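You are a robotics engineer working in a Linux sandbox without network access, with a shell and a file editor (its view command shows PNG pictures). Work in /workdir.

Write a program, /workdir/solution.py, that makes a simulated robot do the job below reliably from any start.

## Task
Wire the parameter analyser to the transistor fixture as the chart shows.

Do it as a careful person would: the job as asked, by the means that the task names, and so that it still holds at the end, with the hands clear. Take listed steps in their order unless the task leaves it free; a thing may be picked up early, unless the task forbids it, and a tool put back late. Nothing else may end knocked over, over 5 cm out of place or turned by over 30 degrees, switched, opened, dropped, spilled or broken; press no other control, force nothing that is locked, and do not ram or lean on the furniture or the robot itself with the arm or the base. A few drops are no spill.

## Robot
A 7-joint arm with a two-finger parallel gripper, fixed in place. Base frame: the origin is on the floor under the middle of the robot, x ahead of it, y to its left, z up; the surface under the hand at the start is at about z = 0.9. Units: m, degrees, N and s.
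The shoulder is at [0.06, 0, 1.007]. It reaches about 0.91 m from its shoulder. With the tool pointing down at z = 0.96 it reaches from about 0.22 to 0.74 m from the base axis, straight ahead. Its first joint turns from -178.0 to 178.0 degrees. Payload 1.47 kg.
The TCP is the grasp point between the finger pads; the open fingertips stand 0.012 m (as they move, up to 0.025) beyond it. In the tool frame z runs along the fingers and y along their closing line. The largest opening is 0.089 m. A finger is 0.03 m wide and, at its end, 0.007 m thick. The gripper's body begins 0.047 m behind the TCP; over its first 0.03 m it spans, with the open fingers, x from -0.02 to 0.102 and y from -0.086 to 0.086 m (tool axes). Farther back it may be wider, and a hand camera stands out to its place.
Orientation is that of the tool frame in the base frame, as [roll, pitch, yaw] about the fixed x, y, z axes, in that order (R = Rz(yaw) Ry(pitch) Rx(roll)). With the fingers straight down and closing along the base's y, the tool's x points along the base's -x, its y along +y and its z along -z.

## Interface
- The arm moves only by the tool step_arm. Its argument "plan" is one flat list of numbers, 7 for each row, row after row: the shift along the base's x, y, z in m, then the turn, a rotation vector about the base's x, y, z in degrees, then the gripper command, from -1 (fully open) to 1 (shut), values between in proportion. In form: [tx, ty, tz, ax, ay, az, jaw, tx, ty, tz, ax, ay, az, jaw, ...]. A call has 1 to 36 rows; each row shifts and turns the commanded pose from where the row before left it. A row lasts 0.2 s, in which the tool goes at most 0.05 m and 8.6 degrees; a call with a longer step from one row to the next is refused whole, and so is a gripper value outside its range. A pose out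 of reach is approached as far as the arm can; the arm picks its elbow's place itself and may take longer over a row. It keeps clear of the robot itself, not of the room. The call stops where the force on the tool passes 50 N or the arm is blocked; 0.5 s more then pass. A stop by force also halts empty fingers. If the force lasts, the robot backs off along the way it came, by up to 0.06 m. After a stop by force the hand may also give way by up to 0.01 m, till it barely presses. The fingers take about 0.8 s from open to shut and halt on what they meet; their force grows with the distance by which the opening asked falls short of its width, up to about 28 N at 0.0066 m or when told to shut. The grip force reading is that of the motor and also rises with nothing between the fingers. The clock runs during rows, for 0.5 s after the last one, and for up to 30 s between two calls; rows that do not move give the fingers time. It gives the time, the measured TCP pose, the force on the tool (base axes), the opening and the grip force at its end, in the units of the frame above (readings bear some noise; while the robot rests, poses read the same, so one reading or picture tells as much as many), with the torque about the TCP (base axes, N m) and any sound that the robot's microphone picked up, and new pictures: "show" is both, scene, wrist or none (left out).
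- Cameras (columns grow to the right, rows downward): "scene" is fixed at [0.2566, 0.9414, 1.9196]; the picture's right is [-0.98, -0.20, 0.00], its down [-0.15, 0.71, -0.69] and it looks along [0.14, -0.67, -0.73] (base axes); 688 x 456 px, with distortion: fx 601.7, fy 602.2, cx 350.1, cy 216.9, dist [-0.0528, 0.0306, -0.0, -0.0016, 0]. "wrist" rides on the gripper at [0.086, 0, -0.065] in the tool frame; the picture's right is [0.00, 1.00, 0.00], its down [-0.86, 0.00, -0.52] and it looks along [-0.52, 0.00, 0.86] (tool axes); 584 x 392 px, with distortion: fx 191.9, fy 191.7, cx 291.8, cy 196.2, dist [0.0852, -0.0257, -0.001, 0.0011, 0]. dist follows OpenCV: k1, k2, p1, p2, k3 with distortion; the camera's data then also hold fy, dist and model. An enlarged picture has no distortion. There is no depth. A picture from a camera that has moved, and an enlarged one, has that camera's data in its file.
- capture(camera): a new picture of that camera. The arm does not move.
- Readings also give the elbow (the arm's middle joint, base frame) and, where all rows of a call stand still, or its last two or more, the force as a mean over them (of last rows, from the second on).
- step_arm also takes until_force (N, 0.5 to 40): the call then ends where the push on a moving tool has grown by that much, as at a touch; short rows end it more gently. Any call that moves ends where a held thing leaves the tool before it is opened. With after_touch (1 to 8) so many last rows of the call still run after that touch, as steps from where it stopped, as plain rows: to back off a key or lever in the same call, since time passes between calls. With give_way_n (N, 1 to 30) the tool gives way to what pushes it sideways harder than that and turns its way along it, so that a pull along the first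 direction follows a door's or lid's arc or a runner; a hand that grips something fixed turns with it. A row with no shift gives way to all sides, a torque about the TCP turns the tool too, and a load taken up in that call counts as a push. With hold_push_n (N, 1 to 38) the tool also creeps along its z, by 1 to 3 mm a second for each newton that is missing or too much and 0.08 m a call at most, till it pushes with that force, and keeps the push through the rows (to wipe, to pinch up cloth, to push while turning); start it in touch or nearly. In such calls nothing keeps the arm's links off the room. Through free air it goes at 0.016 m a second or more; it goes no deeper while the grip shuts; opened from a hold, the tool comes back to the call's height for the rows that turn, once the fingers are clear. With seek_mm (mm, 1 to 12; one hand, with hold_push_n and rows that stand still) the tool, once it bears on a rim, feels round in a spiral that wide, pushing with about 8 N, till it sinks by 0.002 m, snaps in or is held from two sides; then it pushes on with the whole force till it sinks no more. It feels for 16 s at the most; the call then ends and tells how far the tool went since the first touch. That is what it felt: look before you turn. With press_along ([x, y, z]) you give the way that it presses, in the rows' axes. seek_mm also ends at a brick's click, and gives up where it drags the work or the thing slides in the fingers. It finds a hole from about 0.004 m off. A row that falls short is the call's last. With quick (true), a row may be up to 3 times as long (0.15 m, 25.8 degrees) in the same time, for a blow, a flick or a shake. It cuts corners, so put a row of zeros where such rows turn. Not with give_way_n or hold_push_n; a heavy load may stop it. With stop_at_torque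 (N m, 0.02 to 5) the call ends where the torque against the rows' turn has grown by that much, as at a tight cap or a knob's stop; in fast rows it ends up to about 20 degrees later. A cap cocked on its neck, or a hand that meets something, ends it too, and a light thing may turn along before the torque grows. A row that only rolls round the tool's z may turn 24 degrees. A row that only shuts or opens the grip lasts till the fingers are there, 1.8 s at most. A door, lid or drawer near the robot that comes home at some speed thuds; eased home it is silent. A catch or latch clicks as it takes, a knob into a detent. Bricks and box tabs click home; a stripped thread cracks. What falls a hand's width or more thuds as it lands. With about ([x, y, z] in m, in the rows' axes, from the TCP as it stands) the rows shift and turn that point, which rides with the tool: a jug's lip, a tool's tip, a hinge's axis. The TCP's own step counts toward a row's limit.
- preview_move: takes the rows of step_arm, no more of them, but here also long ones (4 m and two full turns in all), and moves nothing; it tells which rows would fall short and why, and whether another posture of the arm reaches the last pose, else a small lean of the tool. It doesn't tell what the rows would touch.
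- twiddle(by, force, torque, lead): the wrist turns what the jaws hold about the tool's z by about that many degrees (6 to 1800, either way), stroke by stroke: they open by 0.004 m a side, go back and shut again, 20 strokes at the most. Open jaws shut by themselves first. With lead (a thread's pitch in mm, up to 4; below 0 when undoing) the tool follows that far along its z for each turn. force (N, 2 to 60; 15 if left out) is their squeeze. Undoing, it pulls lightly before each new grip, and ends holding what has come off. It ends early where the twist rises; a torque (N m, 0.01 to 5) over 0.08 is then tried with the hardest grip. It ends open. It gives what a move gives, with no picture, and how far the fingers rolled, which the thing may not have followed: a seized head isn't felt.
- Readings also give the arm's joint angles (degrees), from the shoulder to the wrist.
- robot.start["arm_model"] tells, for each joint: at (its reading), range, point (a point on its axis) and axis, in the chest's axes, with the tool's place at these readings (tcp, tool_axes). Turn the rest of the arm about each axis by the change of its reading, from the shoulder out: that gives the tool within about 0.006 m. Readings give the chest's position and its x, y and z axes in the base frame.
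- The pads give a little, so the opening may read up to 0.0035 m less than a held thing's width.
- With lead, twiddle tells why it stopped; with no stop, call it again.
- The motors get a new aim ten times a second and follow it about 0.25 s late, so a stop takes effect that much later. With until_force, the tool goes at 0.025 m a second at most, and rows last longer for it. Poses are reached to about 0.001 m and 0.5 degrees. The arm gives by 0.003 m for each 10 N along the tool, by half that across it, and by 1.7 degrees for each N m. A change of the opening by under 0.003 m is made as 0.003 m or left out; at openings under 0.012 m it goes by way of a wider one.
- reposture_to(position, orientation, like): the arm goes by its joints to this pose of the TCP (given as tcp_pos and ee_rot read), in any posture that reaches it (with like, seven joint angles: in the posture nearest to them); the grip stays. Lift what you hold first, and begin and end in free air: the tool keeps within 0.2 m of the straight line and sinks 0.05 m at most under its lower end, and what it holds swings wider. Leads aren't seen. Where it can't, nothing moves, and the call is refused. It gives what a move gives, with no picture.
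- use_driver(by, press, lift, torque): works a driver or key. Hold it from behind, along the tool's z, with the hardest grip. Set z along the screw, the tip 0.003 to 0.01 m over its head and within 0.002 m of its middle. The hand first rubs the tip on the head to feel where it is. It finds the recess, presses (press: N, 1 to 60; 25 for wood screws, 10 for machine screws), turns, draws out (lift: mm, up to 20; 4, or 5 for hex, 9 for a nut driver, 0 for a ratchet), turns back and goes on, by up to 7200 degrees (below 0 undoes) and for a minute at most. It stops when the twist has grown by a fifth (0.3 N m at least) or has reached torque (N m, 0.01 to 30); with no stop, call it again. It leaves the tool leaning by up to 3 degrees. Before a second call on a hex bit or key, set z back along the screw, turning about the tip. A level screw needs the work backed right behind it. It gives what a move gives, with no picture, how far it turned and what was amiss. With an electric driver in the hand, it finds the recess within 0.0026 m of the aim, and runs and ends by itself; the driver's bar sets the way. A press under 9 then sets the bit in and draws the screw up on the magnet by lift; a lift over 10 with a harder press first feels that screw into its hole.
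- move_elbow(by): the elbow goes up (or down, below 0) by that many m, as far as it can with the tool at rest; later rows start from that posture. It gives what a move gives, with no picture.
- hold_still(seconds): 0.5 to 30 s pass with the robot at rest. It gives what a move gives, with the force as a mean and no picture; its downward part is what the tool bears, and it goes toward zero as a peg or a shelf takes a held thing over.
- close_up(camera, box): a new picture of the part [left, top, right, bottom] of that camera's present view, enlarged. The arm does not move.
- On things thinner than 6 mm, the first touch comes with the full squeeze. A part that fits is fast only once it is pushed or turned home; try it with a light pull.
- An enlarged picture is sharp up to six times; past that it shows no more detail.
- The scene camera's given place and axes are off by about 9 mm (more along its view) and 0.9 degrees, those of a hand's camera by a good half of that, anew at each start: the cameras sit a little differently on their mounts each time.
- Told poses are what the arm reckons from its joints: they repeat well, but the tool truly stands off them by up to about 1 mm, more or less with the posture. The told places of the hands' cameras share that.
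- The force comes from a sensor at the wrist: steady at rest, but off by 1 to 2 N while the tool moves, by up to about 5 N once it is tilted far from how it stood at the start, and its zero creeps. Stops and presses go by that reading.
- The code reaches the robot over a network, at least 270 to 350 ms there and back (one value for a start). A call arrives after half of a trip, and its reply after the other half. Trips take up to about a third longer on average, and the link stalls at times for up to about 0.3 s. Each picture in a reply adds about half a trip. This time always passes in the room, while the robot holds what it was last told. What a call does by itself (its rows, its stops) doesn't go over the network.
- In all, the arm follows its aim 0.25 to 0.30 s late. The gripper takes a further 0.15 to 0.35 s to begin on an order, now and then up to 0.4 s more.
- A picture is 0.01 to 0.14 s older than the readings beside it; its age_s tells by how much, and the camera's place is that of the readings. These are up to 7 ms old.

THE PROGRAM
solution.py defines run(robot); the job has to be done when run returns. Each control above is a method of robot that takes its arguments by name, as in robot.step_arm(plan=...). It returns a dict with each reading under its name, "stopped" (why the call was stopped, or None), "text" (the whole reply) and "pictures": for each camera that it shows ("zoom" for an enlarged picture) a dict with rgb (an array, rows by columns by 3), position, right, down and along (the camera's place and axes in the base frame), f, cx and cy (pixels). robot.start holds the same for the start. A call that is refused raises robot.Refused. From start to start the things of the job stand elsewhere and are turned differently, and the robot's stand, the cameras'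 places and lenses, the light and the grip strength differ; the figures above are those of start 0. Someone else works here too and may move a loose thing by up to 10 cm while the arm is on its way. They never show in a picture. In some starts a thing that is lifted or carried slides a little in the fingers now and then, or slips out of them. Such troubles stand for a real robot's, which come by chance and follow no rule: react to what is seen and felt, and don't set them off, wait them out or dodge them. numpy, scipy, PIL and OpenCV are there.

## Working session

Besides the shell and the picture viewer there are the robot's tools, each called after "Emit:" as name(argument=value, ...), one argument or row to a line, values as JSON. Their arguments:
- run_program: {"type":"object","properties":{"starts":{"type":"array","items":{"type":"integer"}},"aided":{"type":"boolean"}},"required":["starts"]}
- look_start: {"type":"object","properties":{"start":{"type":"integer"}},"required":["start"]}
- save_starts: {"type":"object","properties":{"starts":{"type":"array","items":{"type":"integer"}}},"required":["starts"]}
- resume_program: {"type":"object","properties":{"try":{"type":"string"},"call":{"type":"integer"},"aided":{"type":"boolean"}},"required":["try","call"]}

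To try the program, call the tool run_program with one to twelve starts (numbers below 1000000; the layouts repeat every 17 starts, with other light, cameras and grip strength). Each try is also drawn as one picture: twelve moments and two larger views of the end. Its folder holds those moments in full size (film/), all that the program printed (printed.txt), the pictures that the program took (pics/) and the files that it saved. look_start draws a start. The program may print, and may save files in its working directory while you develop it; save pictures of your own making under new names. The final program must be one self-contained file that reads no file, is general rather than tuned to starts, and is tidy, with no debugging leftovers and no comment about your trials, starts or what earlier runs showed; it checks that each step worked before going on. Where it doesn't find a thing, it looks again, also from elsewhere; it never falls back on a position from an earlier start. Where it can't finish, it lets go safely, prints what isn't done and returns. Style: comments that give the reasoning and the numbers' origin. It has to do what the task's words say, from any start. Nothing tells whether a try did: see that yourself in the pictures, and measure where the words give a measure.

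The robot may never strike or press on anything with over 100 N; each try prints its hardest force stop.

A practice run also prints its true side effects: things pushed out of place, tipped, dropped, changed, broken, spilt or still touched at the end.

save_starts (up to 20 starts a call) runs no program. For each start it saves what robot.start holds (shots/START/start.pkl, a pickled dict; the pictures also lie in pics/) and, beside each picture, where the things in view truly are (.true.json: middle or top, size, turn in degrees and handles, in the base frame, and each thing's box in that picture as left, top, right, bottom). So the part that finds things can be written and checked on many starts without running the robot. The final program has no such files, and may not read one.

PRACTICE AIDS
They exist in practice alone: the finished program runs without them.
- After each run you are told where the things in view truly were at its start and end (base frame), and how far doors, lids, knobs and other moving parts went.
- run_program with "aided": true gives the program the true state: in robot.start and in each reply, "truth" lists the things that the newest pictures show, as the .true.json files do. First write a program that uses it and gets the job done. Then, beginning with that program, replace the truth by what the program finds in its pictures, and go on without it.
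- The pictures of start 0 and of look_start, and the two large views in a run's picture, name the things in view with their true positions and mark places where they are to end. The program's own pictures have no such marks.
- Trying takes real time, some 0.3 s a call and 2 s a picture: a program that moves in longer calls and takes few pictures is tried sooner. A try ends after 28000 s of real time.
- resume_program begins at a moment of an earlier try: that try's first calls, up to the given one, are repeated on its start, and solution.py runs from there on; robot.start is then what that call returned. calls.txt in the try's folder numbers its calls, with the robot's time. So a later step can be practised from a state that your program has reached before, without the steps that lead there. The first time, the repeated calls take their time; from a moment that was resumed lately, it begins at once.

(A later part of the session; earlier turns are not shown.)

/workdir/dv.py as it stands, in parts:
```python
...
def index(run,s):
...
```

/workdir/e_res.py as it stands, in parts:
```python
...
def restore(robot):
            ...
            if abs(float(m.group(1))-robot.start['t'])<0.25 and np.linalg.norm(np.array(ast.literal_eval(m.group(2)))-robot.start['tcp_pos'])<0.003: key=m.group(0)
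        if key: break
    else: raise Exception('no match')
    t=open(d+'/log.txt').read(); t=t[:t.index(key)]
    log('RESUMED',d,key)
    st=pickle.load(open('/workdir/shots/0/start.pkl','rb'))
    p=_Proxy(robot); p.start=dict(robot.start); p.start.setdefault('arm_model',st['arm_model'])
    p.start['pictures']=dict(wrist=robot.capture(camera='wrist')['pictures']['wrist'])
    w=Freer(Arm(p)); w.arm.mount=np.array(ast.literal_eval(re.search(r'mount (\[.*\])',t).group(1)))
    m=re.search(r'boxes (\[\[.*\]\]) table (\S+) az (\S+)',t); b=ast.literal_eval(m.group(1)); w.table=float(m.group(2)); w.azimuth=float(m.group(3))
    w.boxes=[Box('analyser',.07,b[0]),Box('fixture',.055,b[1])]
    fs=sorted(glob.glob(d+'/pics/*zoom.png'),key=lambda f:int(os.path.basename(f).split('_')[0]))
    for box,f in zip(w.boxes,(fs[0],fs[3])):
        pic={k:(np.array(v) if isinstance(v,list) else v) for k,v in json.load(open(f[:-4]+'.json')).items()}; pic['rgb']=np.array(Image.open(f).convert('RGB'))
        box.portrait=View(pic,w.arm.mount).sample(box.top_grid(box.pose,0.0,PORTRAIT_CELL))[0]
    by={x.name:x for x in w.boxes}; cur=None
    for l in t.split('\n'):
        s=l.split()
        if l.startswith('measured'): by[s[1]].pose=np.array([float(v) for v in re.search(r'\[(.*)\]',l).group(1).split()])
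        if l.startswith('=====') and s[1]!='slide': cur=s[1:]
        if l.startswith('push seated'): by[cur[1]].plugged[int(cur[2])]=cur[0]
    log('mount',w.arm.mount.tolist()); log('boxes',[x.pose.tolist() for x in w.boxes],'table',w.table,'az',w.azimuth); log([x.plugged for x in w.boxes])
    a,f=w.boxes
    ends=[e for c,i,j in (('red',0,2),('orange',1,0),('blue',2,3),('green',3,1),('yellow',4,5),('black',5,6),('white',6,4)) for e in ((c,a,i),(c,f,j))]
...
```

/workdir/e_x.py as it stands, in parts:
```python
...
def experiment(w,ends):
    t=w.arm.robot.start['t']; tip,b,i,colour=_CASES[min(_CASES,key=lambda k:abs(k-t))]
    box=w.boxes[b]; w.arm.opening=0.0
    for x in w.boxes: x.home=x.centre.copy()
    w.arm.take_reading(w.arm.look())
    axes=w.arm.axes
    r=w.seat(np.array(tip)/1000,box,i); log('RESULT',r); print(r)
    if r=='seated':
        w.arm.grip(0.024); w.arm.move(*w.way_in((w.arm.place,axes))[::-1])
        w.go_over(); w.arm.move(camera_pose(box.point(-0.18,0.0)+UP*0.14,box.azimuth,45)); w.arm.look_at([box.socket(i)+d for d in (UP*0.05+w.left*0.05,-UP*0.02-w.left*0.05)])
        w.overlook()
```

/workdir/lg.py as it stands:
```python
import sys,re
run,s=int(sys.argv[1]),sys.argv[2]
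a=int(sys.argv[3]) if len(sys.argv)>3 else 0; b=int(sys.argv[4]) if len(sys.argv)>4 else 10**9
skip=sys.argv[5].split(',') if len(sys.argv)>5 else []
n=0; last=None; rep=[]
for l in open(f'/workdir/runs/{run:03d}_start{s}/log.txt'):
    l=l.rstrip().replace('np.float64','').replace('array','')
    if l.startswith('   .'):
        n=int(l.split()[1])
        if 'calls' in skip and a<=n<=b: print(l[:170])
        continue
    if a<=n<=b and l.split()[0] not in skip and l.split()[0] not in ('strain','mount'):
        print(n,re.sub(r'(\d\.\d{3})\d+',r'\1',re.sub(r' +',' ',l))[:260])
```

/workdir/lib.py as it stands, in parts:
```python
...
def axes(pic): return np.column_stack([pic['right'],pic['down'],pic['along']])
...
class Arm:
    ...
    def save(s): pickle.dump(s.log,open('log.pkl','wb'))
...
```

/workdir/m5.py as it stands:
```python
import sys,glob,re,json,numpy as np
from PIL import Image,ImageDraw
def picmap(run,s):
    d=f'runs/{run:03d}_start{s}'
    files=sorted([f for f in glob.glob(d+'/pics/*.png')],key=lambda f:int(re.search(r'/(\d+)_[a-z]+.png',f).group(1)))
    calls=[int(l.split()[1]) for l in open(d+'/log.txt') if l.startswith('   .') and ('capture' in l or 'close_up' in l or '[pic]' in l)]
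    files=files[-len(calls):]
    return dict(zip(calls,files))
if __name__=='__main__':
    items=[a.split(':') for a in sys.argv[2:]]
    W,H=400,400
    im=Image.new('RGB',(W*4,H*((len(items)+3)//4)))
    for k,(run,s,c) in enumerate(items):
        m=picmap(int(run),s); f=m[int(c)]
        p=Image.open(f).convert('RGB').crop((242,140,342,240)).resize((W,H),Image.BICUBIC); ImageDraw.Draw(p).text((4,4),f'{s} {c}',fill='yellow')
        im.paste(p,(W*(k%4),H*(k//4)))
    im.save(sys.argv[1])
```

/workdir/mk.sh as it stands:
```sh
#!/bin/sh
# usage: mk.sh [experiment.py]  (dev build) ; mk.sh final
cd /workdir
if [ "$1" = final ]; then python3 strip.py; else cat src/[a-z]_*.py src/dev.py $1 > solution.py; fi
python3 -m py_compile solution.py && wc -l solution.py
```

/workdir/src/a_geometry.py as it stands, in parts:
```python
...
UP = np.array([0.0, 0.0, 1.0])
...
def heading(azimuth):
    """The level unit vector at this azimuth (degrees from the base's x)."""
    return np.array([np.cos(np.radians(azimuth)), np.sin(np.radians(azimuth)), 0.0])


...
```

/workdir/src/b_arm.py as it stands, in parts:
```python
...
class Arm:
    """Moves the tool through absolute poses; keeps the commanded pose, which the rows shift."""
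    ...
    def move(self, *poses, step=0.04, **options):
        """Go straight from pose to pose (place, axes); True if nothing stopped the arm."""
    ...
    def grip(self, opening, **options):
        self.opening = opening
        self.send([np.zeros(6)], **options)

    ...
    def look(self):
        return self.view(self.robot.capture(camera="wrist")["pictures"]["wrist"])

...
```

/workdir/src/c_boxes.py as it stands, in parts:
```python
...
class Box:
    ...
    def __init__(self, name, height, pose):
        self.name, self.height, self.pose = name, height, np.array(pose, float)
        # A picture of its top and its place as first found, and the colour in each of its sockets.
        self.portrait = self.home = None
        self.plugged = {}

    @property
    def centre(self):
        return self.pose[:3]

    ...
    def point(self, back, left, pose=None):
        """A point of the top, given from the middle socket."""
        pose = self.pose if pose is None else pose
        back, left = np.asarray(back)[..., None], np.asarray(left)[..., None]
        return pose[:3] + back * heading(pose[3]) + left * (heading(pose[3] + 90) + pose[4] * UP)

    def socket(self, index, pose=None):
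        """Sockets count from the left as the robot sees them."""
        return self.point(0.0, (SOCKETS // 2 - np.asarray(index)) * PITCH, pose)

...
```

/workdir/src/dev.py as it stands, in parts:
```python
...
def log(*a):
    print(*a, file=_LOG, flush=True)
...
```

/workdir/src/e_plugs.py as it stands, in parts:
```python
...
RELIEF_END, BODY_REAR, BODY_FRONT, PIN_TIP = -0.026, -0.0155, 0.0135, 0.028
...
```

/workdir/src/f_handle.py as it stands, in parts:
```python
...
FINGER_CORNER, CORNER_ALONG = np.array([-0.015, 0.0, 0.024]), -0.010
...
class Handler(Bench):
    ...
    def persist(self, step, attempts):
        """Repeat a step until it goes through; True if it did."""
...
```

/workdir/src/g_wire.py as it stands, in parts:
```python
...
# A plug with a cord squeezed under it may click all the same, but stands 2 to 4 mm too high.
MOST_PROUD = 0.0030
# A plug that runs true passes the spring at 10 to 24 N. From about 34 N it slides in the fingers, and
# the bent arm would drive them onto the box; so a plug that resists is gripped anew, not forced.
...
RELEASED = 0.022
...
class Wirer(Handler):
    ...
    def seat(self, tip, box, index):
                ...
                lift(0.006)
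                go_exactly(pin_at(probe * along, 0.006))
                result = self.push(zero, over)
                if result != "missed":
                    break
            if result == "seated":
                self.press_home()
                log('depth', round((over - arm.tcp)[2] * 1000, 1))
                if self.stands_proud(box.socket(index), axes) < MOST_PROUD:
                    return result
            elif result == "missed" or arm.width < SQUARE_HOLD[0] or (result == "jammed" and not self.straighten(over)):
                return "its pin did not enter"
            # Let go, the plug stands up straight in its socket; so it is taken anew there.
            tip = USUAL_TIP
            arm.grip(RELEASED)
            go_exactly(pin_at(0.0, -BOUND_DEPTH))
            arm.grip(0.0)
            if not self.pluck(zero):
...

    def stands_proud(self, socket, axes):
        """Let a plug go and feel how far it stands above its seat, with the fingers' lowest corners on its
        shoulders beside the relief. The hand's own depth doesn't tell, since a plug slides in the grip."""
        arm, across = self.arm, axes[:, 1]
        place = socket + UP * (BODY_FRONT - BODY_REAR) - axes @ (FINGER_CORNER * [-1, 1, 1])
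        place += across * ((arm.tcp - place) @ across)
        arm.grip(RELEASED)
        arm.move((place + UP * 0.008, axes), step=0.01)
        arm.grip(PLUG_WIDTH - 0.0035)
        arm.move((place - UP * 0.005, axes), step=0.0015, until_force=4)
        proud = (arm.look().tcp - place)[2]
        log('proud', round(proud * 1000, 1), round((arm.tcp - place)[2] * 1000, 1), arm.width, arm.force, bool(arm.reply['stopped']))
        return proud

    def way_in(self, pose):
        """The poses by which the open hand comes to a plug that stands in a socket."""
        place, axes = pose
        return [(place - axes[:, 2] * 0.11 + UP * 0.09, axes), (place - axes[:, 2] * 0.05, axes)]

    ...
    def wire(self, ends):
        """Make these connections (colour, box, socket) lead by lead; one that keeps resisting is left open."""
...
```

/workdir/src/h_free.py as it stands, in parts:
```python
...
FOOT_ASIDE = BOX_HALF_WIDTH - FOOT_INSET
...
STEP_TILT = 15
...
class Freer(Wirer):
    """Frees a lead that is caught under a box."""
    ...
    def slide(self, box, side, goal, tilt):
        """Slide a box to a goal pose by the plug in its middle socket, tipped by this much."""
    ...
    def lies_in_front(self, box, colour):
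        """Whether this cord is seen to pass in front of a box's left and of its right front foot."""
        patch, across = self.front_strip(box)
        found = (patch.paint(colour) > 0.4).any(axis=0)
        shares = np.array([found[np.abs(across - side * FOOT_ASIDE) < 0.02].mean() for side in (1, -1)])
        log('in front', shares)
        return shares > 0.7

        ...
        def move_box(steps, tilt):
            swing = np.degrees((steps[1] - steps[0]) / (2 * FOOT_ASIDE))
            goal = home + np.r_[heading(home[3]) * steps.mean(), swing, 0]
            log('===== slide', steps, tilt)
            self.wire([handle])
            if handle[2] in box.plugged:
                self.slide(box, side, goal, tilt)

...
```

```bash
cd /workdir && (python3 lg.py 60 143 266 271 calls; python3 lg.py 60 143 216 220 calls; python3 lg.py 60 144 288 292 calls; python3 lg.py 60 180 105 109 calls) | sed 's/q \[[^]]*\]//' | cut -c1-130; python3 - <<'EOF'
from m5 import picmap
from PIL import Image,ImageDraw
items=[(143,119),(143,220),(143,271),(143,309),(144,292),(163,122),(180,109),(180,173)]
W,H=400,400
im=Image.new('RGB',(W*4,H*2))
for k,(s,c) in enumerate(items):
    f=picmap(60,s)[c]; p=Image.open(f).convert('RGB').crop((222,150,362,290)).resize((W,H),Image.BICUBIC).rotate(180); ImageDraw.Draw(p).text((4,4),f'{s} {c}',fill='yellow'); im.paste(p,(W*(k%4),H*(k//4)))
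im.save('v/pr.png')
EOF
```

```text
   . 266 step 465.1 [0.6516, -0.1644, 0.9875] F [3.1, -1.4, -0.7] w 0.0127  stopped in row 7: the force on the tool changed by as 
266 pressed 0.1 [ 3.1 -1.4 -0.7]
266 depth 15.0
   . 267 step 466.5 [0.65, -0.1633, 0.9868] F [0.0, 0.1, -0.3] w 0.022 
   . 268 step 468.1 [0.6666, -0.1571, 1.0207] F [-0.6, -0.9, -1.5] w 0.022 
   . 269 step 469.7 [0.6667, -0.1579, 1.0209] F [0.2, -2.6, -0.1] w 0.0056 
   . 270 step 471.5 [0.6671, -0.1576, 1.0198] F [0.2, -1.5, 0.2] w 0.0056  stopped in row 5: the force on the tool changed by as m
   . 271 capture wrist
271 proud 6.6 6.4 0.005 [ 0.2 -1.5 0.2] True
   . 216 step 383.3 [0.6541, 0.1234, 1.0017] F [0.0, -0.3, -0.3] w 0.022 
   . 217 step 384.9 [0.6708, 0.1173, 1.0363] F [0.0, -0.1, -0.9] w 0.022 
   . 218 step 386.3 [0.6708, 0.1174, 1.0365] F [0.0, -0.3, -0.1] w 0.0099 
   . 219 step 389.1 [0.6711, 0.1174, 1.0283] F [0.2, 0.1, 0.5] w 0.0125  stopped in row 9: the force on the tool changed by as muc
   . 220 capture wrist
220 proud 0.3 -0.2 0.012 [0.2 0.1 0.5] True
   . 288 step 539.4 [0.6498, -0.1582, 0.9878] F [-1.3, 1.8, -0.9] w 0.022 
   . 289 step 541.1 [0.6686, -0.1525, 1.0199] F [-2.3, 1.0, -1.8] w 0.022 
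   . 290 step 542.8 [0.6688, -0.1533, 1.0203] F [-1.9, -0.1, -0.9] w 0.0059 
   . 291 step 544.5 [0.6688, -0.153, 1.0199] F [-2.6, -0.4, -0.6] w 0.0059  stopped in row 5: the force on the tool changed by as 
   . 292 capture wrist
292 proud 7.7 7.0 0.005 [-2.6 -0.4 -0.6] True
   . 105 step 199.4 [0.5926, -0.2029, 0.9882] F [-0.8, 0.1, 0.4] w 0.022 
   . 106 step 201.2 [0.6079, -0.1966, 1.0211] F [-1.1, -0.5, -0.9] w 0.022 
   . 107 step 203.0 [0.6078, -0.1969, 1.0209] F [-1.0, -0.6, 0.2] w 0.0064 
   . 108 step 205.0 [0.6079, -0.197, 1.0172] F [-0.7, -0.5, 1.0] w 0.0064  stopped in row 5: the force on the tool changed by as m
   . 109 capture wrist
109 proud 3.9 3.6 0.006 [-0.7 -0.5 1. ] True
```

View /workdir/v/pr.png

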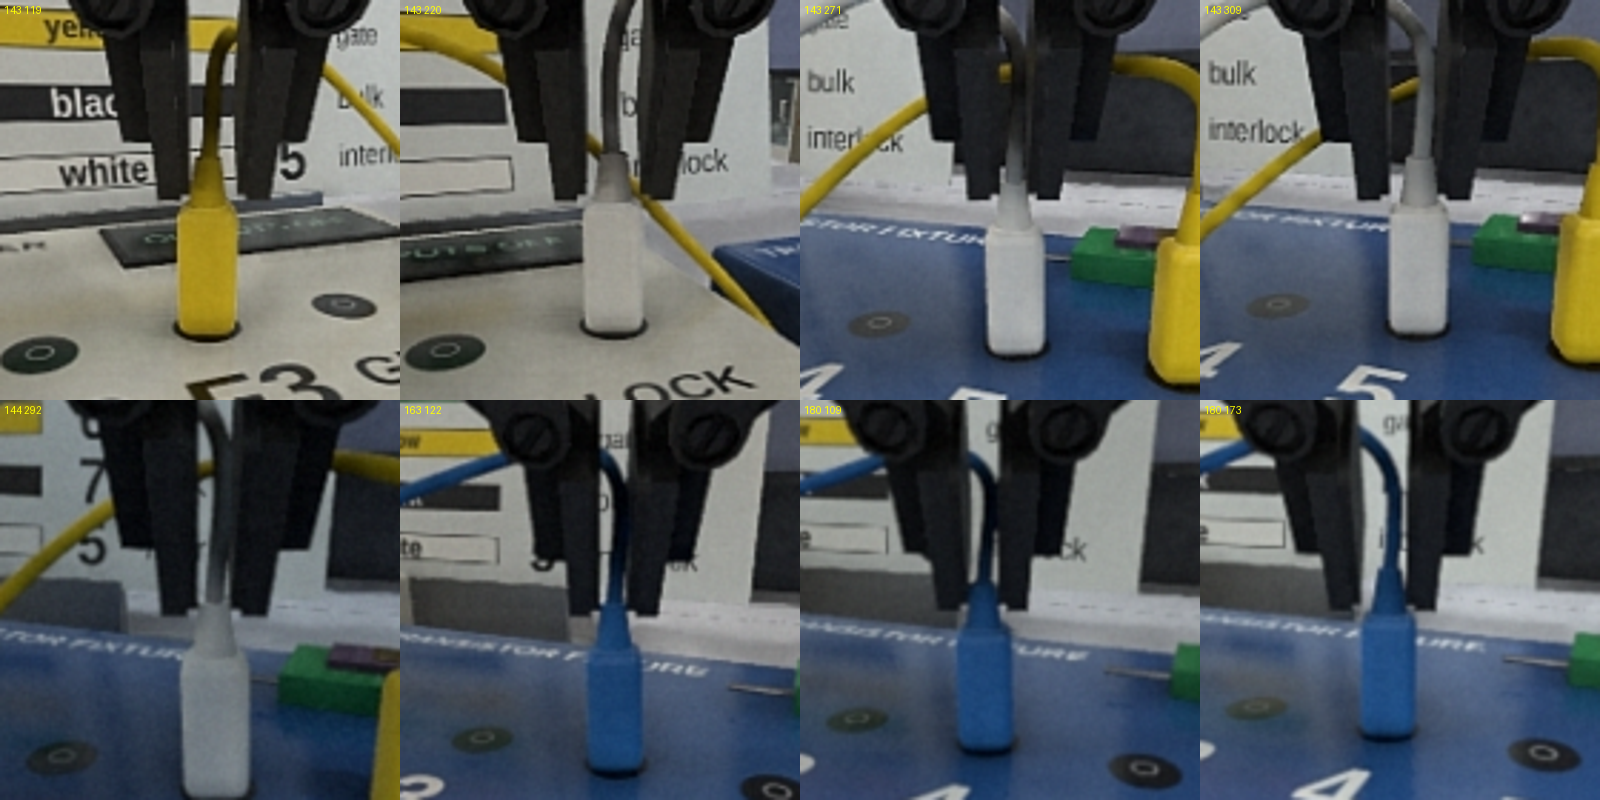

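```bash
cd /workdir && sed -n 1,140p src/h_free.py; python3 lg.py 60 150 178 182 calls | sed 's/q \[[^]]*\]//' | cut -c1-150;  python3 lg.py 60 150 205 209 calls | sed 's/q \[[^]]*\]//' | cut -c1-150; python3 - <<'EOF'
from m5 import picmap
from PIL import Image,ImageDraw
m=picmap(60,150)
items=[134,136,138,159,182,209]
W,H=500,336
im=Image.new('RGB',(W*3,H*2))
for k,c in enumerate(items):
    p=Image.open(m[c]).convert('RGB').resize((W,H),Image.BICUBIC); ImageDraw.Draw(p).text((4,4),f'{c}',fill='yellow'); im.paste(p,(W*(k%3),H*(k//3)))
im.save('v/pr.png')
EOF
```

```text
# ---------------------------------------------------------------- a cord that is caught under a box

# The boxes stand on four low feet, this far in from the corners. A cord that runs behind a front
# foot can't be drawn out, since its plug is thicker than the gap under the box. So the box is
# tipped on its rear feet and slid back until its front feet have stepped over the cord.
FOOT_INSET = 0.02
FOOT_ASIDE = BOX_HALF_WIDTH - FOOT_INSET
WHEELBASE = BOX_BACK - FOOT_INSET
# Tipped by this many degrees, a box rests on its rear edge too. Then it slides without jerks.
STEP_TILT = 15
# The handle is a plug in the middle socket, held high on its body at this place between the pads.
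HANDLE_HEIGHT, HANDLE_PAD = 0.023, np.array([0.0, 0.0, 0.012])
# Lift alone would take about what a seated plug holds, 14 N. So the pads face nearly fore and aft,
# and add a tipping moment by turning ahead of the box by the plug's play in its socket (degrees).
HANDLE_SWING, HANDLE_LEAN, HANDLE_PLAY = 60, 30, 6
# A box of 34 N slides under 20 N; much more means that it has met something.
MOST_DRAG = 30


class Freer(Wirer):
    """Frees a lead that is caught under a box."""

    def plugs_beside(self, box, side):
        """The plugs on the table at this side of a box, best first."""
        self.go_over()
        patch = self.look_down(box.point(-0.03, side * (BOX_HALF_WIDTH + 0.05)), self.azimuth, 0.11)
        plugs = [plug for colour in COLOURS for plug in find_plugs(patch, colour, 0.001, 0.55)] if patch else []
        log('beside', [(p.colour, box.local(p.centre)[:2], round(p.azimuth, 1), round(p.score, 2)) for p in plugs])
        return sorted(plugs, key=lambda plug: -plug.score)

    def caught_plug(self, box, side):
        """A plug at this side of a box whose cord runs under the box, or None."""
        for plug in self.plugs_beside(box, side):
            if (box.local(plug.centre)[0] > -BOX_FRONT and box.outside(plug.centre) > 0.012
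                    and min(box.outside(plug.point(along)) for along in (-0.06, -0.1, -0.14)) < -0.005):
                return plug
        return None

    def track(self, box, shift):
        """Measure a box from the hand that holds it, after that has moved by this much."""
        view = self.arm.look()
        box.pose[:3] += shift
        guess = box.pose.copy()
        # The plug swivels in its socket, so the hand doesn't know how the box has turned.
        for swing in (0, 6, -6, 12, -12):
            box.pose = guess + [0, 0, 0, swing, 0]
            sightings = [seen for seen in sightings_in(view, self.boxes, 0.008) if self.boxes[seen[1]] is box]
            if len(sightings) > 1:
                adjust(sightings, self.boxes, self.arm.mount, False)
                return
        box.pose = guess
        log('unseen')

    def slide(self, box, side, goal, tilt):
        """Slide a box to a goal pose by the plug in its middle socket, tipped by this much."""
        arm, level = self.arm, box.centre[2]
        back, left = heading(box.azimuth), heading(box.azimuth + 90)
        square = lean(box.azimuth + side * HANDLE_SWING, HANDLE_LEAN)
        across_pads = side * heading(box.azimuth + side * HANDLE_SWING)
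        handle = box.centre + UP * HANDLE_HEIGHT

        def arc(angle, height):
            """How tipping moves a point at this height over the sockets."""
            lever = UP * (box.height + height) - back * WHEELBASE
            return turn(left, angle) @ lever - lever

        def hand(point, angle=0.0, lead=0.0):
            """The tool's pose on a handle that would be at this point if the box stood flat."""
            axes = turn(left, angle) @ turn(across_pads, lead) @ square
            return point + arc(angle, HANDLE_HEIGHT) - axes @ HANDLE_PAD, axes

        def held():
            return arm.tcp + arm.tool_axes @ HANDLE_PAD

        def tipped():
            return np.degrees(max(box.centre[2] - level, 0.0) / WHEELBASE) * (tilt > 0)

        approach = [hand(handle - square[:, 2] * 0.06 + UP * 0.07), hand(handle - square[:, 2] * 0.06)]
        if not self.stage(*approach, hand(handle), hand(goal[:3] + UP * HANDLE_HEIGHT, tilt)):
            raise Trouble(f"the {box.name} is out of reach")
        arm.opening = 0.032
        if not (arm.move(*approach) and arm.move(hand(handle), step=0.005, until_force=6)):
            raise Trouble(f"the way to the {box.name} is blocked")
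        zero, arm.heard = arm.force, ""
        arm.grip(0.0)
        last, aim = held(), handle.copy()
        log('handle', arm.width, (arm.force - zero).round(1))
        try:
            if not ANY_HOLD[0] < arm.width < ANY_HOLD[1]:
                raise Trouble(f"the plug in the {box.name} was not gripped")
            if tilt:
                # The arm gives a few millimetres under the load.
                aim += back * 0.003 + UP * 0.002
                arm.move(hand(aim, 0, HANDLE_PLAY), hand(aim, tilt / 2, HANDLE_PLAY), hand(aim, tilt, HANDLE_PLAY / 2),
                         step=0.0015)
            for _ in range(30):
                self.track(box, held() - last)
                last, load = held(), zero - arm.force
                missing = (goal[:3] - box.centre + arc(tipped(), 0.0)) * [1, 1, 0]
                log('go', 'miss', (missing[:2] * 1000).round(1), 'tipped', round(tipped(), 1), 'hand', round((last - handle)[2] * 1000, 1), 'yaw', round(box.azimuth - goal[3], 1), 'load', load.round(1), 'w', arm.width, arm.heard)
                if "pop" in arm.heard or np.linalg.norm(load) > MOST_DRAG:
                    raise Trouble("the plug came out" if "pop" in arm.heard else f"the {box.name} is stuck")
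                if tipped() < 0.35 * tilt:
                    raise Trouble(f"the {box.name} did not tip")
                if missing @ back * np.sign((goal[:3] - handle) @ back) < 0.003:
                    return
                if tilt:
                    # On its rear feet the box steers like a trailer that is pushed by its drawbar.
                    steer = -1.5 * WHEELBASE * np.radians(goal[3] - box.azimuth) / max(missing @ back, 0.015)
                    way = heading(box.azimuth) + heading(box.azimuth + 90) * np.clip(steer, -0.6, 0.6)
                    aim += min(missing @ back, 0.006) * way
                else:
                    aim += missing * min(0.012 / np.linalg.norm(missing), 1)
                arm.move(hand(aim, tilt, HANDLE_PLAY / 2 * (tilt > 0)), step=0.003)
            raise Trouble(f"the {box.name} did not get there")
        finally:
            # However far the box has come, set it down there and take the strain out of the arm.
            angle = tipped()
            box.pose[:3] -= arc(angle, 0.0)
            aim = held() - arc(angle, HANDLE_HEIGHT)
            arm.move(hand(aim, angle / 2), hand(aim), step=0.002)
            for _ in range(3):
                log('ease', (arm.force - zero).round(1), arm.heard)
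                if np.linalg.norm(arm.force - zero) > 4:
                    arm.shift((arm.force - zero) * YIELD)
            self.press_home()
            arm.grip(0.032)
            arm.move((arm.place - square[:, 2] * 0.06, square), (arm.place - square[:, 2] * 0.06 + UP * 0.08, square))
            self.overlook()
            self.measure(box, box.pose)

    def lies_in_front(self, box, colour):
        """Whether this cord is seen to pass in front of a box's left and of its right front foot."""
        patch, across = self.front_strip(box)
        found = (patch.paint(colour) > 0.4).any(axis=0)
        shares = np.array([found[np.abs(across - side * FOOT_ASIDE) < 0.02].mean() for side in (1, -1)])
        log('in front', shares)
        return shares > 0.7

    def step_over(self, box, side, plug, handle):
   . 178 step 342.6 [0.6663, -0.1277, 1.0423] F [-1.9, -1.0, -0.1] w 0.0324   stops so far: 2, the hardest at 50 N
   . 179 step 345.9 [0.6852, -0.1515, 0.991] F [-2.0, -0.7, 0.0] w 0.0324   stops so far: 2, the hardest at 50 N
   . 180 step 351.8 [0.686, -0.15, 0.9912] F [0.4, 1.3, 0.1] w 0.0145   stops so far: 2, the hardest at 50 N
180 handle 0.014 [2.4 2. 0.1]
   . 181 step 357.6 [0.7093, -0.1479, 1.0058] F [-29.2, -20.8, -9.4] w 0.0147   stops so far: 2, the hardest at 50 N
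   . 182 capture wrist
182 go miss [14.3 14.5] tipped 9.8 hand 14.2 yaw 1.4 load [27.2 20.1 9.4] w 0.014
   . 205 step 401.0 [0.6754, -0.1347, 1.0448] F [-2.0, -0.5, 0.1] w 0.032   stops so far: 2, the hardest at 50 N
   . 206 step 404.2 [0.6948, -0.1578, 0.9921] F [-2.2, -0.4, -0.4] w 0.032   stops so far: 2, the hardest at 50 N
   . 207 step 406.0 [0.6959, -0.156, 0.9928] F [-1.5, 2.3, -0.4] w 0.0131   stops so far: 2, the hardest at 50 N
207 handle 0.013 [0.7 2.7 0. ]
   . 208 step 412.6 [0.7067, -0.1569, 0.9948] F [-6.6, -2.4, -6.8] w 0.0163  stopped in row 24: the force on the tool passed its limit at s
   . 209 capture wrist
209 go miss [15.6 19.4] tipped 0.0 hand 2.2 yaw 1.9 load [4.4 2. 6.4] w 0.016
```

View /workdir/v/pr.png

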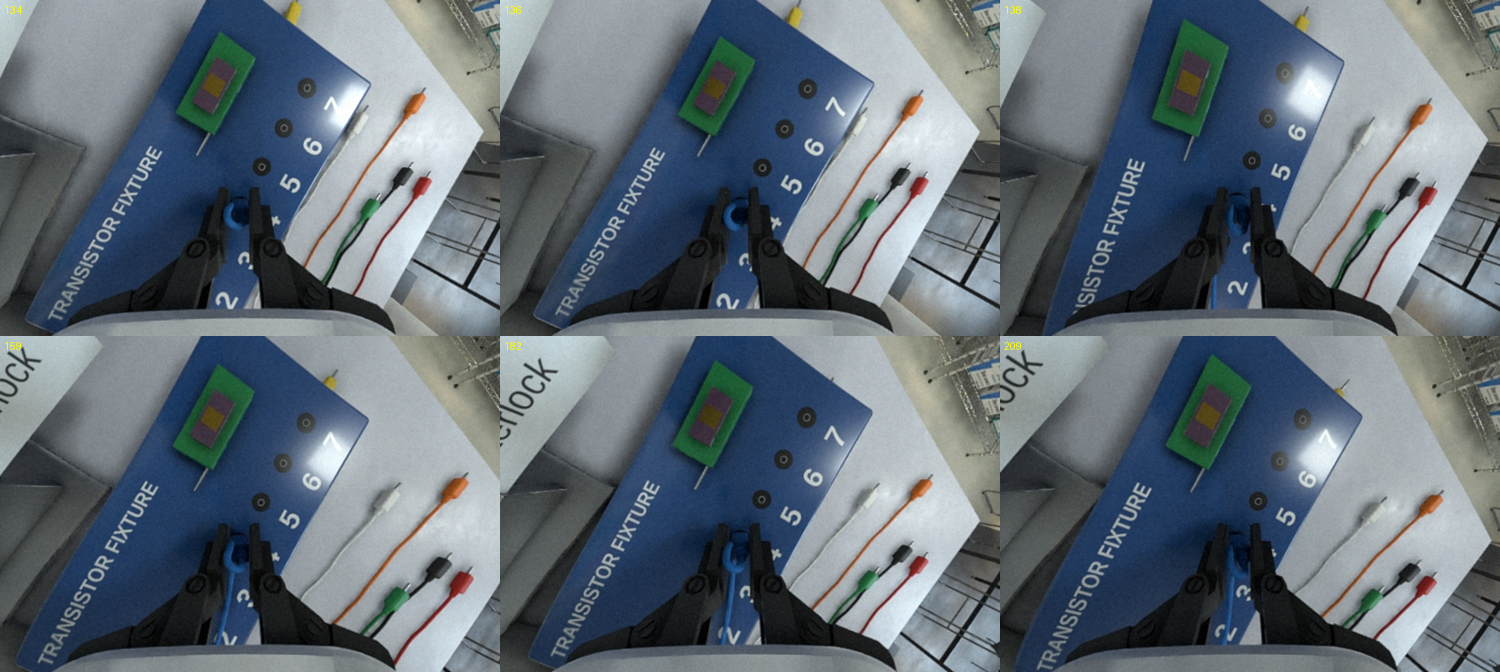

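```bash
cd /workdir && sed -n 140,176p src/h_free.py; for r in 55:133 56:150 58:167 58:184; do echo "## $r"; python3 lg.py ${r%:*} ${r#*:} 0 420 | grep -E "slide|go miss|in front|TROUBLE|beside|measured fix" | awk '/slide.* 0$/{exit} {print}' | cut -c1-110; done
```

```text
    def step_over(self, box, side, plug, handle):
        """Step a box back over the cord of this plug and slide it home again."""
        home, feet = box.pose.copy(), np.array([FOOT_ASIDE, -FOOT_ASIDE])
        # A lead lies nearly straight. Each foot goes so far that its line shows in front of the box.
        near, far = box.local(np.array([plug.centre, plug.point(-0.3)]))
        line = near[0] + (feet - near[1]) * (far[0] - near[0]) / (far[1] - near[1])
        steps = np.clip(line + BOX_FRONT + 0.008, 0.02, 0.09)

        def move_box(steps, tilt):
            swing = np.degrees((steps[1] - steps[0]) / (2 * FOOT_ASIDE))
            goal = home + np.r_[heading(home[3]) * steps.mean(), swing, 0]
            log('===== slide', steps, tilt)
            self.wire([handle])
            if handle[2] in box.plugged:
                self.slide(box, side, goal, tilt)

        for _ in range(4):
            # A box that stops short may have gone far enough, so the cord decides.
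            self.persist(lambda: move_box(steps, STEP_TILT), 1)
            clear = self.lies_in_front(box, plug.colour)
            if clear.all():
                break
            gone = (box.point(0.0, feet) - box.point(0.0, feet, home)) @ heading(home[3])
            steps = gone + np.where(clear, 0.006, 0.018)
        # On the way home the feet push the cord ahead of them; going a little too far leaves it in the open.
        for back in (-0.015, 0.015):
            self.persist(lambda: move_box(np.full(2, back), 0), 3)

    def free_leads(self, ends):
        """Free the leads that run under a box or that it stands on."""
        for box, side in zip(self.boxes, (1, -1)):
            plug = self.caught_plug(box, side)
            if plug:
                self.step_over(box, side, plug, next(end for end in ends if end[1:] == (box, SOCKETS // 2)))
            self.unpinch(box, [colour for colour in COLOURS if colour not in box.plugged.values()])


## 55:133
38 beside [('yellow', ([-0.079, 0.134]), (98.8), 0.93)]
62 beside [('yellow', ([ 0.043, -0.196]), (-78.2), 0.82)]
62 ===== slide [0.029 0.085] 15
146 go miss [57.4 -0.5] tipped 12.8 hand 17.9 yaw -12.3 load [15.7 -3.4 0.1] w 0.013
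148 go miss [44.5 7.6] tipped 9.9 hand 20.9 yaw -6.8 load [21.7 -7.8 -4.3] w 0.013
150 go miss [41. 8.5] tipped 10.6 hand 15.6 yaw -5.7 load [14. 0.3 3.4] w 0.014
152 go miss [41. 8.1] tipped 13.4 hand 18.8 yaw -5.8 load [18.6 -1.5 -0.6] w 0.013
154 go miss [22.3 15.9] tipped 7.8 hand 11.7 yaw 1.5 load [8.2 5.9 9.1] w 0.014
156 go miss [22.3 15.4] tipped 10.5 hand 15.4 yaw 1.7 load [11.3 7.4 4.4] w 0.014
158 go miss [22.5 14.7] tipped 13.1 hand 18.8 yaw 1.6 load [16.1 8.7 0.1] w 0.013
160 go miss [22. 13.9] tipped 14.8 hand 21.1 yaw 1.5 load [20.3 9.2 -3.1] w 0.013
162 go miss [ 0.6 -2. ] tipped 9.3 hand 14.4 yaw -7.1 load [10. -1.3 7. ] w 0.014
171 measured fixture [ 0.723 -0.141 0.957 4.973 -0.003] 0.884
177 measured fixture [ 0.723 -0.141 0.957 4.969 -0.004 ] 0.901
180 in front [1. 0.]
180 ===== slide [0.051 0.088] 15
186 go miss [11.4 -1.1] tipped 13.6 hand 17.2 yaw -2.7 load [15.8 0.2 1.9] w 0.013
188 go miss [11.4 -0.9] tipped 13.9 hand 17.8 yaw -2.6 load [18.6 0.2 -0.9] w 0.013
190 go miss [11. -0.9] tipped 14.0 hand 18.1 yaw -2.6 load [19. -0.7 -1.8] w 0.013
192 go miss [5.9 1.6] tipped 13.5 hand 17.5 yaw -0.5 load [18.3 -0.2 -1. ] w 0.013
194 go miss [6.1 1.6] tipped 13.7 hand 17.6 yaw -0.5 load [22.7 -0.7 -5.3] w 0.013
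196 go miss [5.6 1.6] tipped 13.7 hand 17.6 yaw -0.4 load [24.8 -0.5 -6.6] w 0.013
198 go miss [5.6 1.5] tipped 14.1 hand 18.1 yaw -0.5 load [ 32. -0.5 -14.4] w 0.013
210 measured fixture [ 0.722 -0.141 0.956 5.605 -0.000] 0.726
216 measured fixture [ 0.722 -0.141 0.955 5.608 -0.000] 0.903
216 TROUBLE the fixture is stuck
220 in front [1. 1.]
## 56:150
38 beside [('yellow', ([-0.079 , 0.133]), (99.5), 0.94)]
62 beside [('yellow', ([ 0.043, -0.196]), (-79.0), 0.82)]
62 ===== slide [0.033 0.086] 15
112 go miss [59.6 -0.9] tipped 10.9 hand 16.7 yaw -11.7 load [15.7 -4. 0.6] w 0.014
114 go miss [59.4 -0.7] tipped 13.7 hand 20.1 yaw -11.8 load [20.1 -6.5 -4.7] w 0.013
116 go miss [31.8 13.8] tipped 1.2 hand 6.0 yaw -0.5 load [ 4.1 8.4 15.2] w 0.016
128 measured fixture [ 0.690 -0.157 0.956 10.208 0.001] 0.880
128 TROUBLE the fixture did not tip
132 in front [0. 0.]
132 ===== slide [0.021 0.069] 15
138 go miss [17.1 15. ] tipped 11.4 hand 15.5 yaw 0.4 load [14. -2.4 1.8] w 0.014
140 go miss [17. 15.1] tipped 14.2 hand 19.0 yaw 0.4 load [19.3 -4. -3.3] w 0.013
142 go miss [ 0.1 20.8] tipped 8.9 hand 12.4 yaw 6.8 load [7.7 6.8 5.9] w 0.014
144 go miss [ 0.1 20.5] tipped 10.0 hand 13.8 yaw 6.7 load [9.2 9.1 4.5] w 0.014
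146 go miss [ 0.1 20.3] tipped 11.6 hand 16.3 yaw 6.7 load [10.8 11.3 2.1] w 0.014
148 go miss [ 0.3 20.2] tipped 12.8 hand 17.7 yaw 6.7 load [12.8 12.5 -0.2] w 0.013
150 go miss [ 0.3 19.9] tipped 14.1 hand 19.4 yaw 6.7 load [13.6 15.5 -2. ] w 0.013
152 go miss [-0. 19.5] tipped 15.2 hand 21.0 yaw 6.7 load [15.1 17.7 -4. ] w 0.013
154 go miss [-8.6 6.8] tipped 13.3 hand 18.4 yaw 4.1 load [13.7 9.3 -0.5] w 0.013
164 measured fixture [ 0.719 -0.151 0.958 14.474 0.004] 0.917
170 measured fixture [ 0.719 -0.151 0.958 14.467 0.004] 0.953
173 in front [0. 1.]
173 ===== slide [0.040 0.095] 15
179 go miss [11.9 7.5] tipped 12.0 hand 15.7 yaw 2.8 load [13.4 -1.8 3.2] w 0.014
181 go miss [11.6 7.5] tipped 13.9 hand 18.2 yaw 2.8 load [18.1 0.1 -0.4] w 0.013
183 go miss [8.9 8.1] tipped 14.7 hand 19.4 yaw 3.6 load [19. 3. -1.9] w 0.013
185 go miss [4.3 7.8] tipped 15.1 hand 19.6 yaw 4.5 load [17.1 6.8 -1.7] w 0.013
187 go miss [-1.3 4.5] tipped 15.1 hand 19.6 yaw 4.3 load [15.4 10.4 -1. ] w 0.013
197 measured fixture [ 0.732 -0.149 0.957 16.144 0.001] 0.732
203 measured fixture [ 0.731 -0.149 0.956 16.153 0.001] 0.959
206 in front [0.530 1. ]
206 ===== slide [0.049 0.111] 15
212 go miss [11.5 5.7] tipped 12.2 hand 15.1 yaw 3.1 load [15.5 -3.7 1.8] w 0.014
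214 go miss [11.2 5.7] tipped 13.9 hand 17.7 yaw 3.1 load [17.9 -0.5 -0.6] w 0.013
216 go miss [11.1 5.6] tipped 15.7 hand 20.1 yaw 3.1 load [22. 1.8 -4.6] w 0.013
218 go miss [5.2 6.5] tipped 16.0 hand 20.3 yaw 5.0 load [18.8 8.3 -4.3] w 0.013
220 go miss [1.3 3.7] tipped 16.1 hand 20.0 yaw 4.6 load [17.5 11.1 -3.4] w 0.013
229 measured fixture [ 0.743 -0.147 0.956 17.976 0.001] 0.823
235 measured fixture [ 0.743 -0.147 0.956 17.953 0.001] 0.954
238 in front [1. 1.]
## 58:167
38 beside [('yellow', ([-0.079, 0.134]), (99.1), 0.91)]
96 beside [('yellow', ([ 0.044, -0.197 ]), (-77.9), 0.84)]
96 ===== slide [0.027 0.085] 15
148 go miss [56. -0.9] tipped 12.0 hand 17.0 yaw -12.4 load [15.6 -4.7 0.4] w 0.013
150 go miss [55.8 -0.9] tipped 14.4 hand 20.0 yaw -12.6 load [21. -8.8 -3.9] w 0.013
152 go miss [45.1 5.4] tipped 13.2 hand 18.0 yaw -9.8 load [15.2 -4.5 -0.3] w 0.013
154 go miss [45.3 5.2] tipped 15.3 hand 20.1 yaw -10.0 load [21.4 -7.5 -4.8] w 0.013
156 go miss [23.7 16.1] tipped 8.4 hand 11.9 yaw -1.9 load [6.8 3.4 8.5] w 0.014
158 go miss [24.1 15.7] tipped 11.1 hand 15.3 yaw -2.0 load [14.2 0.9 2.2] w 0.014
160 go miss [23.8 15. ] tipped 13.5 hand 18.6 yaw -2.1 load [19.3 -0.9 -1.4] w 0.013
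162 go miss [23.7 14.4] tipped 15.4 hand 20.5 yaw -2.2 load [24.4 -1.6 -4.9] w 0.013
164 go miss [-0.7 20.1] tipped 9.9 hand 13.5 yaw 6.3 load [7.9 7. 6.7] w 0.014
174 measured fixture [ 0.723 -0.167 0.957 18.742 0.009 ] 0.951
180 measured fixture [ 0.723 -0.167 0.957 18.756 0.009] 0.932
183 in front [0. 1.]
183 ===== slide [0.033 0.107 ] 15
189 go miss [12.2 23. ] tipped 13.4 hand 16.4 yaw 3.0 load [15.4 -1.1 2.1] w 0.013
191 go miss [11.8 22.9] tipped 14.9 hand 18.4 yaw 2.9 load [19.1 1. -1. ] w 0.013
193 go miss [ 6.8 23.1] tipped 15.3 hand 19.0 yaw 4.0 load [18. 4.9 -1.3] w 0.013
195 go miss [ 2.4 21.8] tipped 15.2 hand 18.9 yaw 4.2 load [16.3 9. -0.3] w 0.013
197 go miss [-3.1 16.8] tipped 15.3 hand 19.1 yaw 2.7 load [14.7 10. -0.8] w 0.013
206 measured fixture [ 0.737 -0.160 0.956 18.509 -0.002 ] 0.750
212 measured fixture [ 0.737 -0.160 0.956 18.524 -0.002] 0.952
215 in front [0. 1.]
215 ===== slide [0.048 0.121] 15
221 go miss [12.5 17. ] tipped 13.7 hand 16.7 yaw 3.1 load [16.3 -0.3 0.8] w 0.013
223 go miss [12.4 17. ] tipped 15.3 hand 18.9 yaw 3.0 load [20.4 1.3 -2.1] w 0.013
225 go miss [ 6.5 17.8] tipped 15.6 hand 19.4 yaw 5.0 load [17.1 6.2 -1.4] w 0.013
227 go miss [ 2.5 15.1] tipped 15.8 hand 19.6 yaw 4.7 load [16.2 10.3 -2. ] w 0.013
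229 go miss [-1.2 11. ] tipped 16.0 hand 19.7 yaw 3.8 load [18.8 11.6 -2.3] w 0.013
238 measured fixture [ 0.751 -0.155 0.956 19.328 -0.001] 0.847
244 measured fixture [ 0.751 -0.155 0.956 19.322 -0.002] 0.957
247 in front [0.8 1. ]
## 58:184
38 beside [('yellow', ([-0.078, 0.134]), (99.7), 0.95)]
62 beside [('yellow', ([ 0.043, -0.196]), (-78.8), 0.84)]
62 ===== slide [0.032 0.085] 15
110 go miss [58.6 -0.5] tipped 12.3 hand 17.8 yaw -11.7 load [17.5 -3.8 -1.2] w 0.013
112 go miss [58.4 -0.5] tipped 14.7 hand 20.8 yaw -11.8 load [22.2 -6.3 -5.1] w 0.013
114 go miss [34.4 12.4] tipped 5.3 hand 9.7 yaw -1.4 load [8.1 5.5 9.7] w 0.015
116 go miss [34.2 11.6] tipped 8.4 hand 14.3 yaw -1.7 load [12.6 4.6 4.9] w 0.014
118 go miss [34.2 11.2] tipped 11.4 hand 18.1 yaw -1.9 load [17.8 4. -0.6] w 0.013
120 go miss [34.4 10.5] tipped 14.0 hand 21.1 yaw -1.9 load [22.5 2.8 -4.6] w 0.013
122 go miss [ 8. 13.7] tipped 5.3 hand 9.7 yaw 5.9 load [ 5.5 10. 11.3] w 0.015
124 go miss [ 7.9 13.1] tipped 7.4 hand 13.2 yaw 5.8 load [ 8.6 12.8 6.8] w 0.014
126 go miss [ 8. 11.7] tipped 10.2 hand 17.0 yaw 5.8 load [11.7 17.2 2.4] w 0.014
128 go miss [4. 2.] tipped 10.5 hand 17.3 yaw 4.5 load [12.5 12.9 1.6] w 0.014
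130 go miss [3.9 2. ] tipped 10.3 hand 17.2 yaw 4.5 load [11.7 13.3 2.1] w 0.014
132 go miss [3.9 2.1] tipped 10.3 hand 17.1 yaw 4.5 load [11.9 13.6 1.6] w 0.014
134 go miss [3.8 1.8] tipped 10.9 hand 17.9 yaw 4.5 load [12.6 19.1 0.9] w 0.014
136 go miss [ 1. -4.7] tipped 11.0 hand 18.0 yaw 3.5 load [17. 25.2 -0.2] w 0.013
150 measured fixture [ 0.729 -0.132 0.955 11.957 0.000] 0.864
156 measured fixture [ 0.729 -0.132 0.955 11.967 0.001 ] 0.950
156 TROUBLE the fixture is stuck
160 in front [1. 1.]
```

```bash
cd /workdir && python3 - <<'EOF'
def sub(f,a,b):
    t=open(f).read(); assert t.count(a)==1,(f,a,t.count(a))
    open(f,'w').write(t.replace(a,b))
w='src/g_wire.py'
sub(w,'''MOST_PROUD = 0.0030
''','''# Those that sit right are felt to within 0.7 mm of each other.
MOST_PROUD = 0.0013
''')
sub(w,'''                if self.stands_proud(box.socket(index), axes) < MOST_PROUD:
''','''                if not self.stands_proud(box, index, axes):
''')
t=open(w).read(); a=t.index('    def stands_proud'); b=t.index('    def way_in')
open(w,'w').write(t[:a]+'''    def stands_proud(self, box, index, axes):
        """Let a plug go, and feel with the fingers' lowest corners whether its shoulders stand higher than
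        is usual on this box. The hand's own depth doesn't tell, since a plug may slide in the grip."""
        arm, across = self.arm, axes[:, 1]
        place = box.socket(index) + UP * (BODY_FRONT - BODY_REAR) - axes @ (FINGER_CORNER * [-1, 1, 1])
        place += across * ((arm.tcp - place) @ across)
        arm.grip(RELEASED)
        arm.move((place + UP * 0.014, axes), step=0.01)
        # Fingers that brush the cord as they close go on to squeeze. So they shut, then open to pass the relief.
        arm.grip(0.0)
        arm.grip(0.009)
        arm.move((place - UP * 0.005, axes), step=0.0015, until_force=4)
        height = (arm.look().tcp - place)[2]
        usual = np.median(box.shoulders or height)
        box.shoulders.append(height)
        log('proud', round(height * 1000, 1), round((height - usual) * 1000, 1), arm.width, arm.force, bool(arm.reply['stopped']))
        return height > usual + MOST_PROUD

'''+t[b:])
sub('src/c_boxes.py','''        # A picture of its top and its place as first found, and the colour in each of its sockets.
        self.portrait = self.home = None
        self.plugged = {}
''','''        # A picture of its top and its place as first found.
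        self.portrait = self.home = None
        # The colour in each of its sockets, and the heights at which plugs have been felt in them.
        self.plugged, self.shoulders = {}, []
''')
sub('src/h_free.py','''        for _ in range(4):
            # A box that stops short may have gone far enough, so the cord decides.
            self.persist(lambda: move_box(steps, STEP_TILT), 1)
            clear = self.lies_in_front(box, plug.colour)
            if clear.all():
                break
            gone = (box.point(0.0, feet) - box.point(0.0, feet, home)) @ heading(home[3])
''','''        # The chart stands close behind, so the box doesn't go much farther than that.
        farthest = steps.mean() + 0.04
        for _ in range(8):
            # A box that stops short may have gone far enough, so the cord decides.
            self.persist(lambda: move_box(steps, STEP_TILT), 1)
            clear = self.lies_in_front(box, plug.colour)
            gone = (box.point(0.0, feet) - box.point(0.0, feet, home)) @ heading(home[3])
            if clear.all() or gone.mean() > farthest:
                break
''')
sub('e_res.py',"    w=Freer(Arm(p)); ","    w=Freer(Arm(p)); v=w.arm.look(); w.arm.on_hand=(v.picture['position']-w.arm.tcp)@v.tool_axes; ")
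sub('e_res.py',"    by={x.name","    for x in w.boxes: x.home=x.centre.copy()\n    by={x.name")
EOF
cat > e_y.py <<'EOF'
_SPAN=330
def experiment(w,ends):
    a,f=w.boxes
    if 6 in a.plugged:
        w.bent.add('white'); w.wire([('white',f,4)])
    else:
        w.arm.opening=0.012
        home=np.array([0.663,-0.142,0.957,-0.684,-0.001]); feet=np.array([FOOT_ASIDE,-FOOT_ASIDE]); clear=np.array([False,False])
        for _ in range(4):
            gone=(f.point(0.0,feet)-f.point(0.0,feet,home))@heading(home[3]); steps=gone+np.where(clear,0.006,0.018)
            swing=np.degrees((steps[1]-steps[0])/(2*FOOT_ASIDE)); goal=home+np.r_[heading(home[3])*steps.mean(),swing,0]
            log('===== slide',steps)
            w.persist(lambda:w.slide(f,-1,goal,STEP_TILT),1)
            clear=w.lies_in_front(f,'yellow')
            if clear.all(): break
EOF
cat e_res.py e_y.py > e_x.py && ./mk.sh e_x.py; python3 lg.py 58 168 306 312 calls | cut -c1-90
```

```text
2107 solution.py
   . 306 step 614.1 [0.4571, -0.3657, 0.9588] F [0.2, 0.4, 0.8] w 0.0167 q [-28, 7, -4, 11
   . 307 step 615.2 [0.4574, -0.3657, 0.9583] F [0.4, 0.3, 0.9] w 0.0167 q [-28, 8, -4, 11
   . 308 step 618.0 [0.4575, -0.3657, 0.9295] F [-0.2, 0.7, 1.8] w 0.0167 q [-28, 10, -5, 
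   . 309 step 619.4 [0.4575, -0.3657, 0.9295] F [0.2, 0.6, 1.1] w 0.0273 q [-28, 10, -5, 1
   . 310 step 621.5 [0.4569, -0.3649, 1.1399] F [0.1, 0.5, 0.8] w 0.0273 q [-26, 3, -4, 90
310 ===== white fixture 4
   . 311 repo 624.1 [0.3798, -0.0047, 1.2595] F [0.4, 0.6, 0.2] w 0.0273 q [0, -45, 0, 117
   . 312 step 625.7 [0.3809, -0.0042, 1.2597] F [0.3, 0.4, 0.2] w 0.0121 q [0, -45, 0, 117
```

Emit:
resume_program(
  try="058_start168",
  call=310,
)

```text
start 168: the program ran to its end; ended at 722 s after 58 calls; force stops 0; side effects: none; picture: runs/061_start168/film.png
truly, at the start (base frame, m): red lead middle [0.379, -0.091, 0.902]; red plug middle [0.384, 0.241, 0.906], turned -1.0 degrees; red plug middle [0.374, -0.423, 0.906], turned 179.0 degrees; orange lead middle [0.501, -0.15, 0.902]; orange plug middle [0.517, 0.181, 0.906], turned -4.0 degrees; orange plug middle [0.472, -0.48, 0.906], turned 174.0 degrees; blue lead middle [0.442, -0.002, 0.902]; blue plug middle [0.415, 0.328, 0.906], turned 8.0 degrees; blue plug middle [0.399, -0.325, 0.907], turned 157.0 degrees; green lead middle [0.497, -0.072, 0.903]; green plug middle [0.491, 0.26, 0.906], turned 0.0 degrees; green plug middle [0.5, -0.402, 0.906], turned 168.0 degrees; yellow lead middle [0.587, -0.105, 0.902]; yellow plug middle [0.593, 0.227, 0.906], turned -1.0 degrees; yellow plug middle [0.584, -0.437, 0.906], turned 179.0 degrees; black lead middle [0.412, -0.123, 0.902]
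truly, at the end (base frame, m): red lead middle [0.379, -0.091, 0.902]; red plug middle [0.384, 0.241, 0.906], turned -1.0 degrees; red plug middle [0.374, -0.423, 0.906], turned 179.0 degrees; orange lead middle [0.499, -0.15, 0.902]; orange plug middle [0.517, 0.181, 0.906], turned -4.0 degrees; orange plug middle [0.472, -0.481, 0.906], turned 174.0 degrees; blue lead middle [0.439, -0.001, 0.902]; blue plug middle [0.415, 0.328, 0.906], turned 8.0 degrees; blue plug middle [0.399, -0.325, 0.907], turned 162.0 degrees; green lead middle [0.494, -0.072, 0.903]; green plug middle [0.491, 0.26, 0.906], turned 0.0 degrees; green plug middle [0.5, -0.403, 0.906], turned 174.0 degrees; yellow lead middle [0.64, -0.145, 0.966]; yellow plug middle [0.675, 0.042, 0.983], turned 68.0 degrees; yellow plug middle [0.662, -0.323, 0.968], turned 107.0 degrees; black lead middle [0.411, -0.123, 0.902]
```

```bash
cd /workdir; d=$(ls -d runs/* | tail -1); echo $d; grep -v "^   \." $d/log.txt | grep -vE "^(rough|close|others|strain|mount|boxes)" | cut -c1-200
```

```text
runs/061_start168
RESUMED /workdir/runs/058_start168 step 621.5 [0.4569, -0.3649, 1.1399] F
[{4: 'yellow', 6: 'white'}, {5: 'yellow'}]
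===== white fixture 4
take [ 0.4551 -0.378   0.9   ] az -121 tilt 50 roll 0 open 0.022 crowding 0.0
landed 0.5
width 0.018
flattened 3.1 [-0.5  2.2  9.8]
tip [13.4929  0.     50.0779] way 0
touch -0.4
push seated 2.4:1(1) 3.3:4(2) 3.7:6(2) 4.6:8(2) 8.1:6(1) 8.0:10(2) 8.4:12(1) 9.0:14(3) R 9.4:13(1) 9.5:15(2) 9.5:18(3) 9.6:20(2) 10.2:21(1) 14.5:21(0)
pressed 0.0 [ 2.7 -0.4  0.5]
depth 14.7
proud 1.7 0.0 0.0099 [ 0.9 -0.3  1.1] True
```

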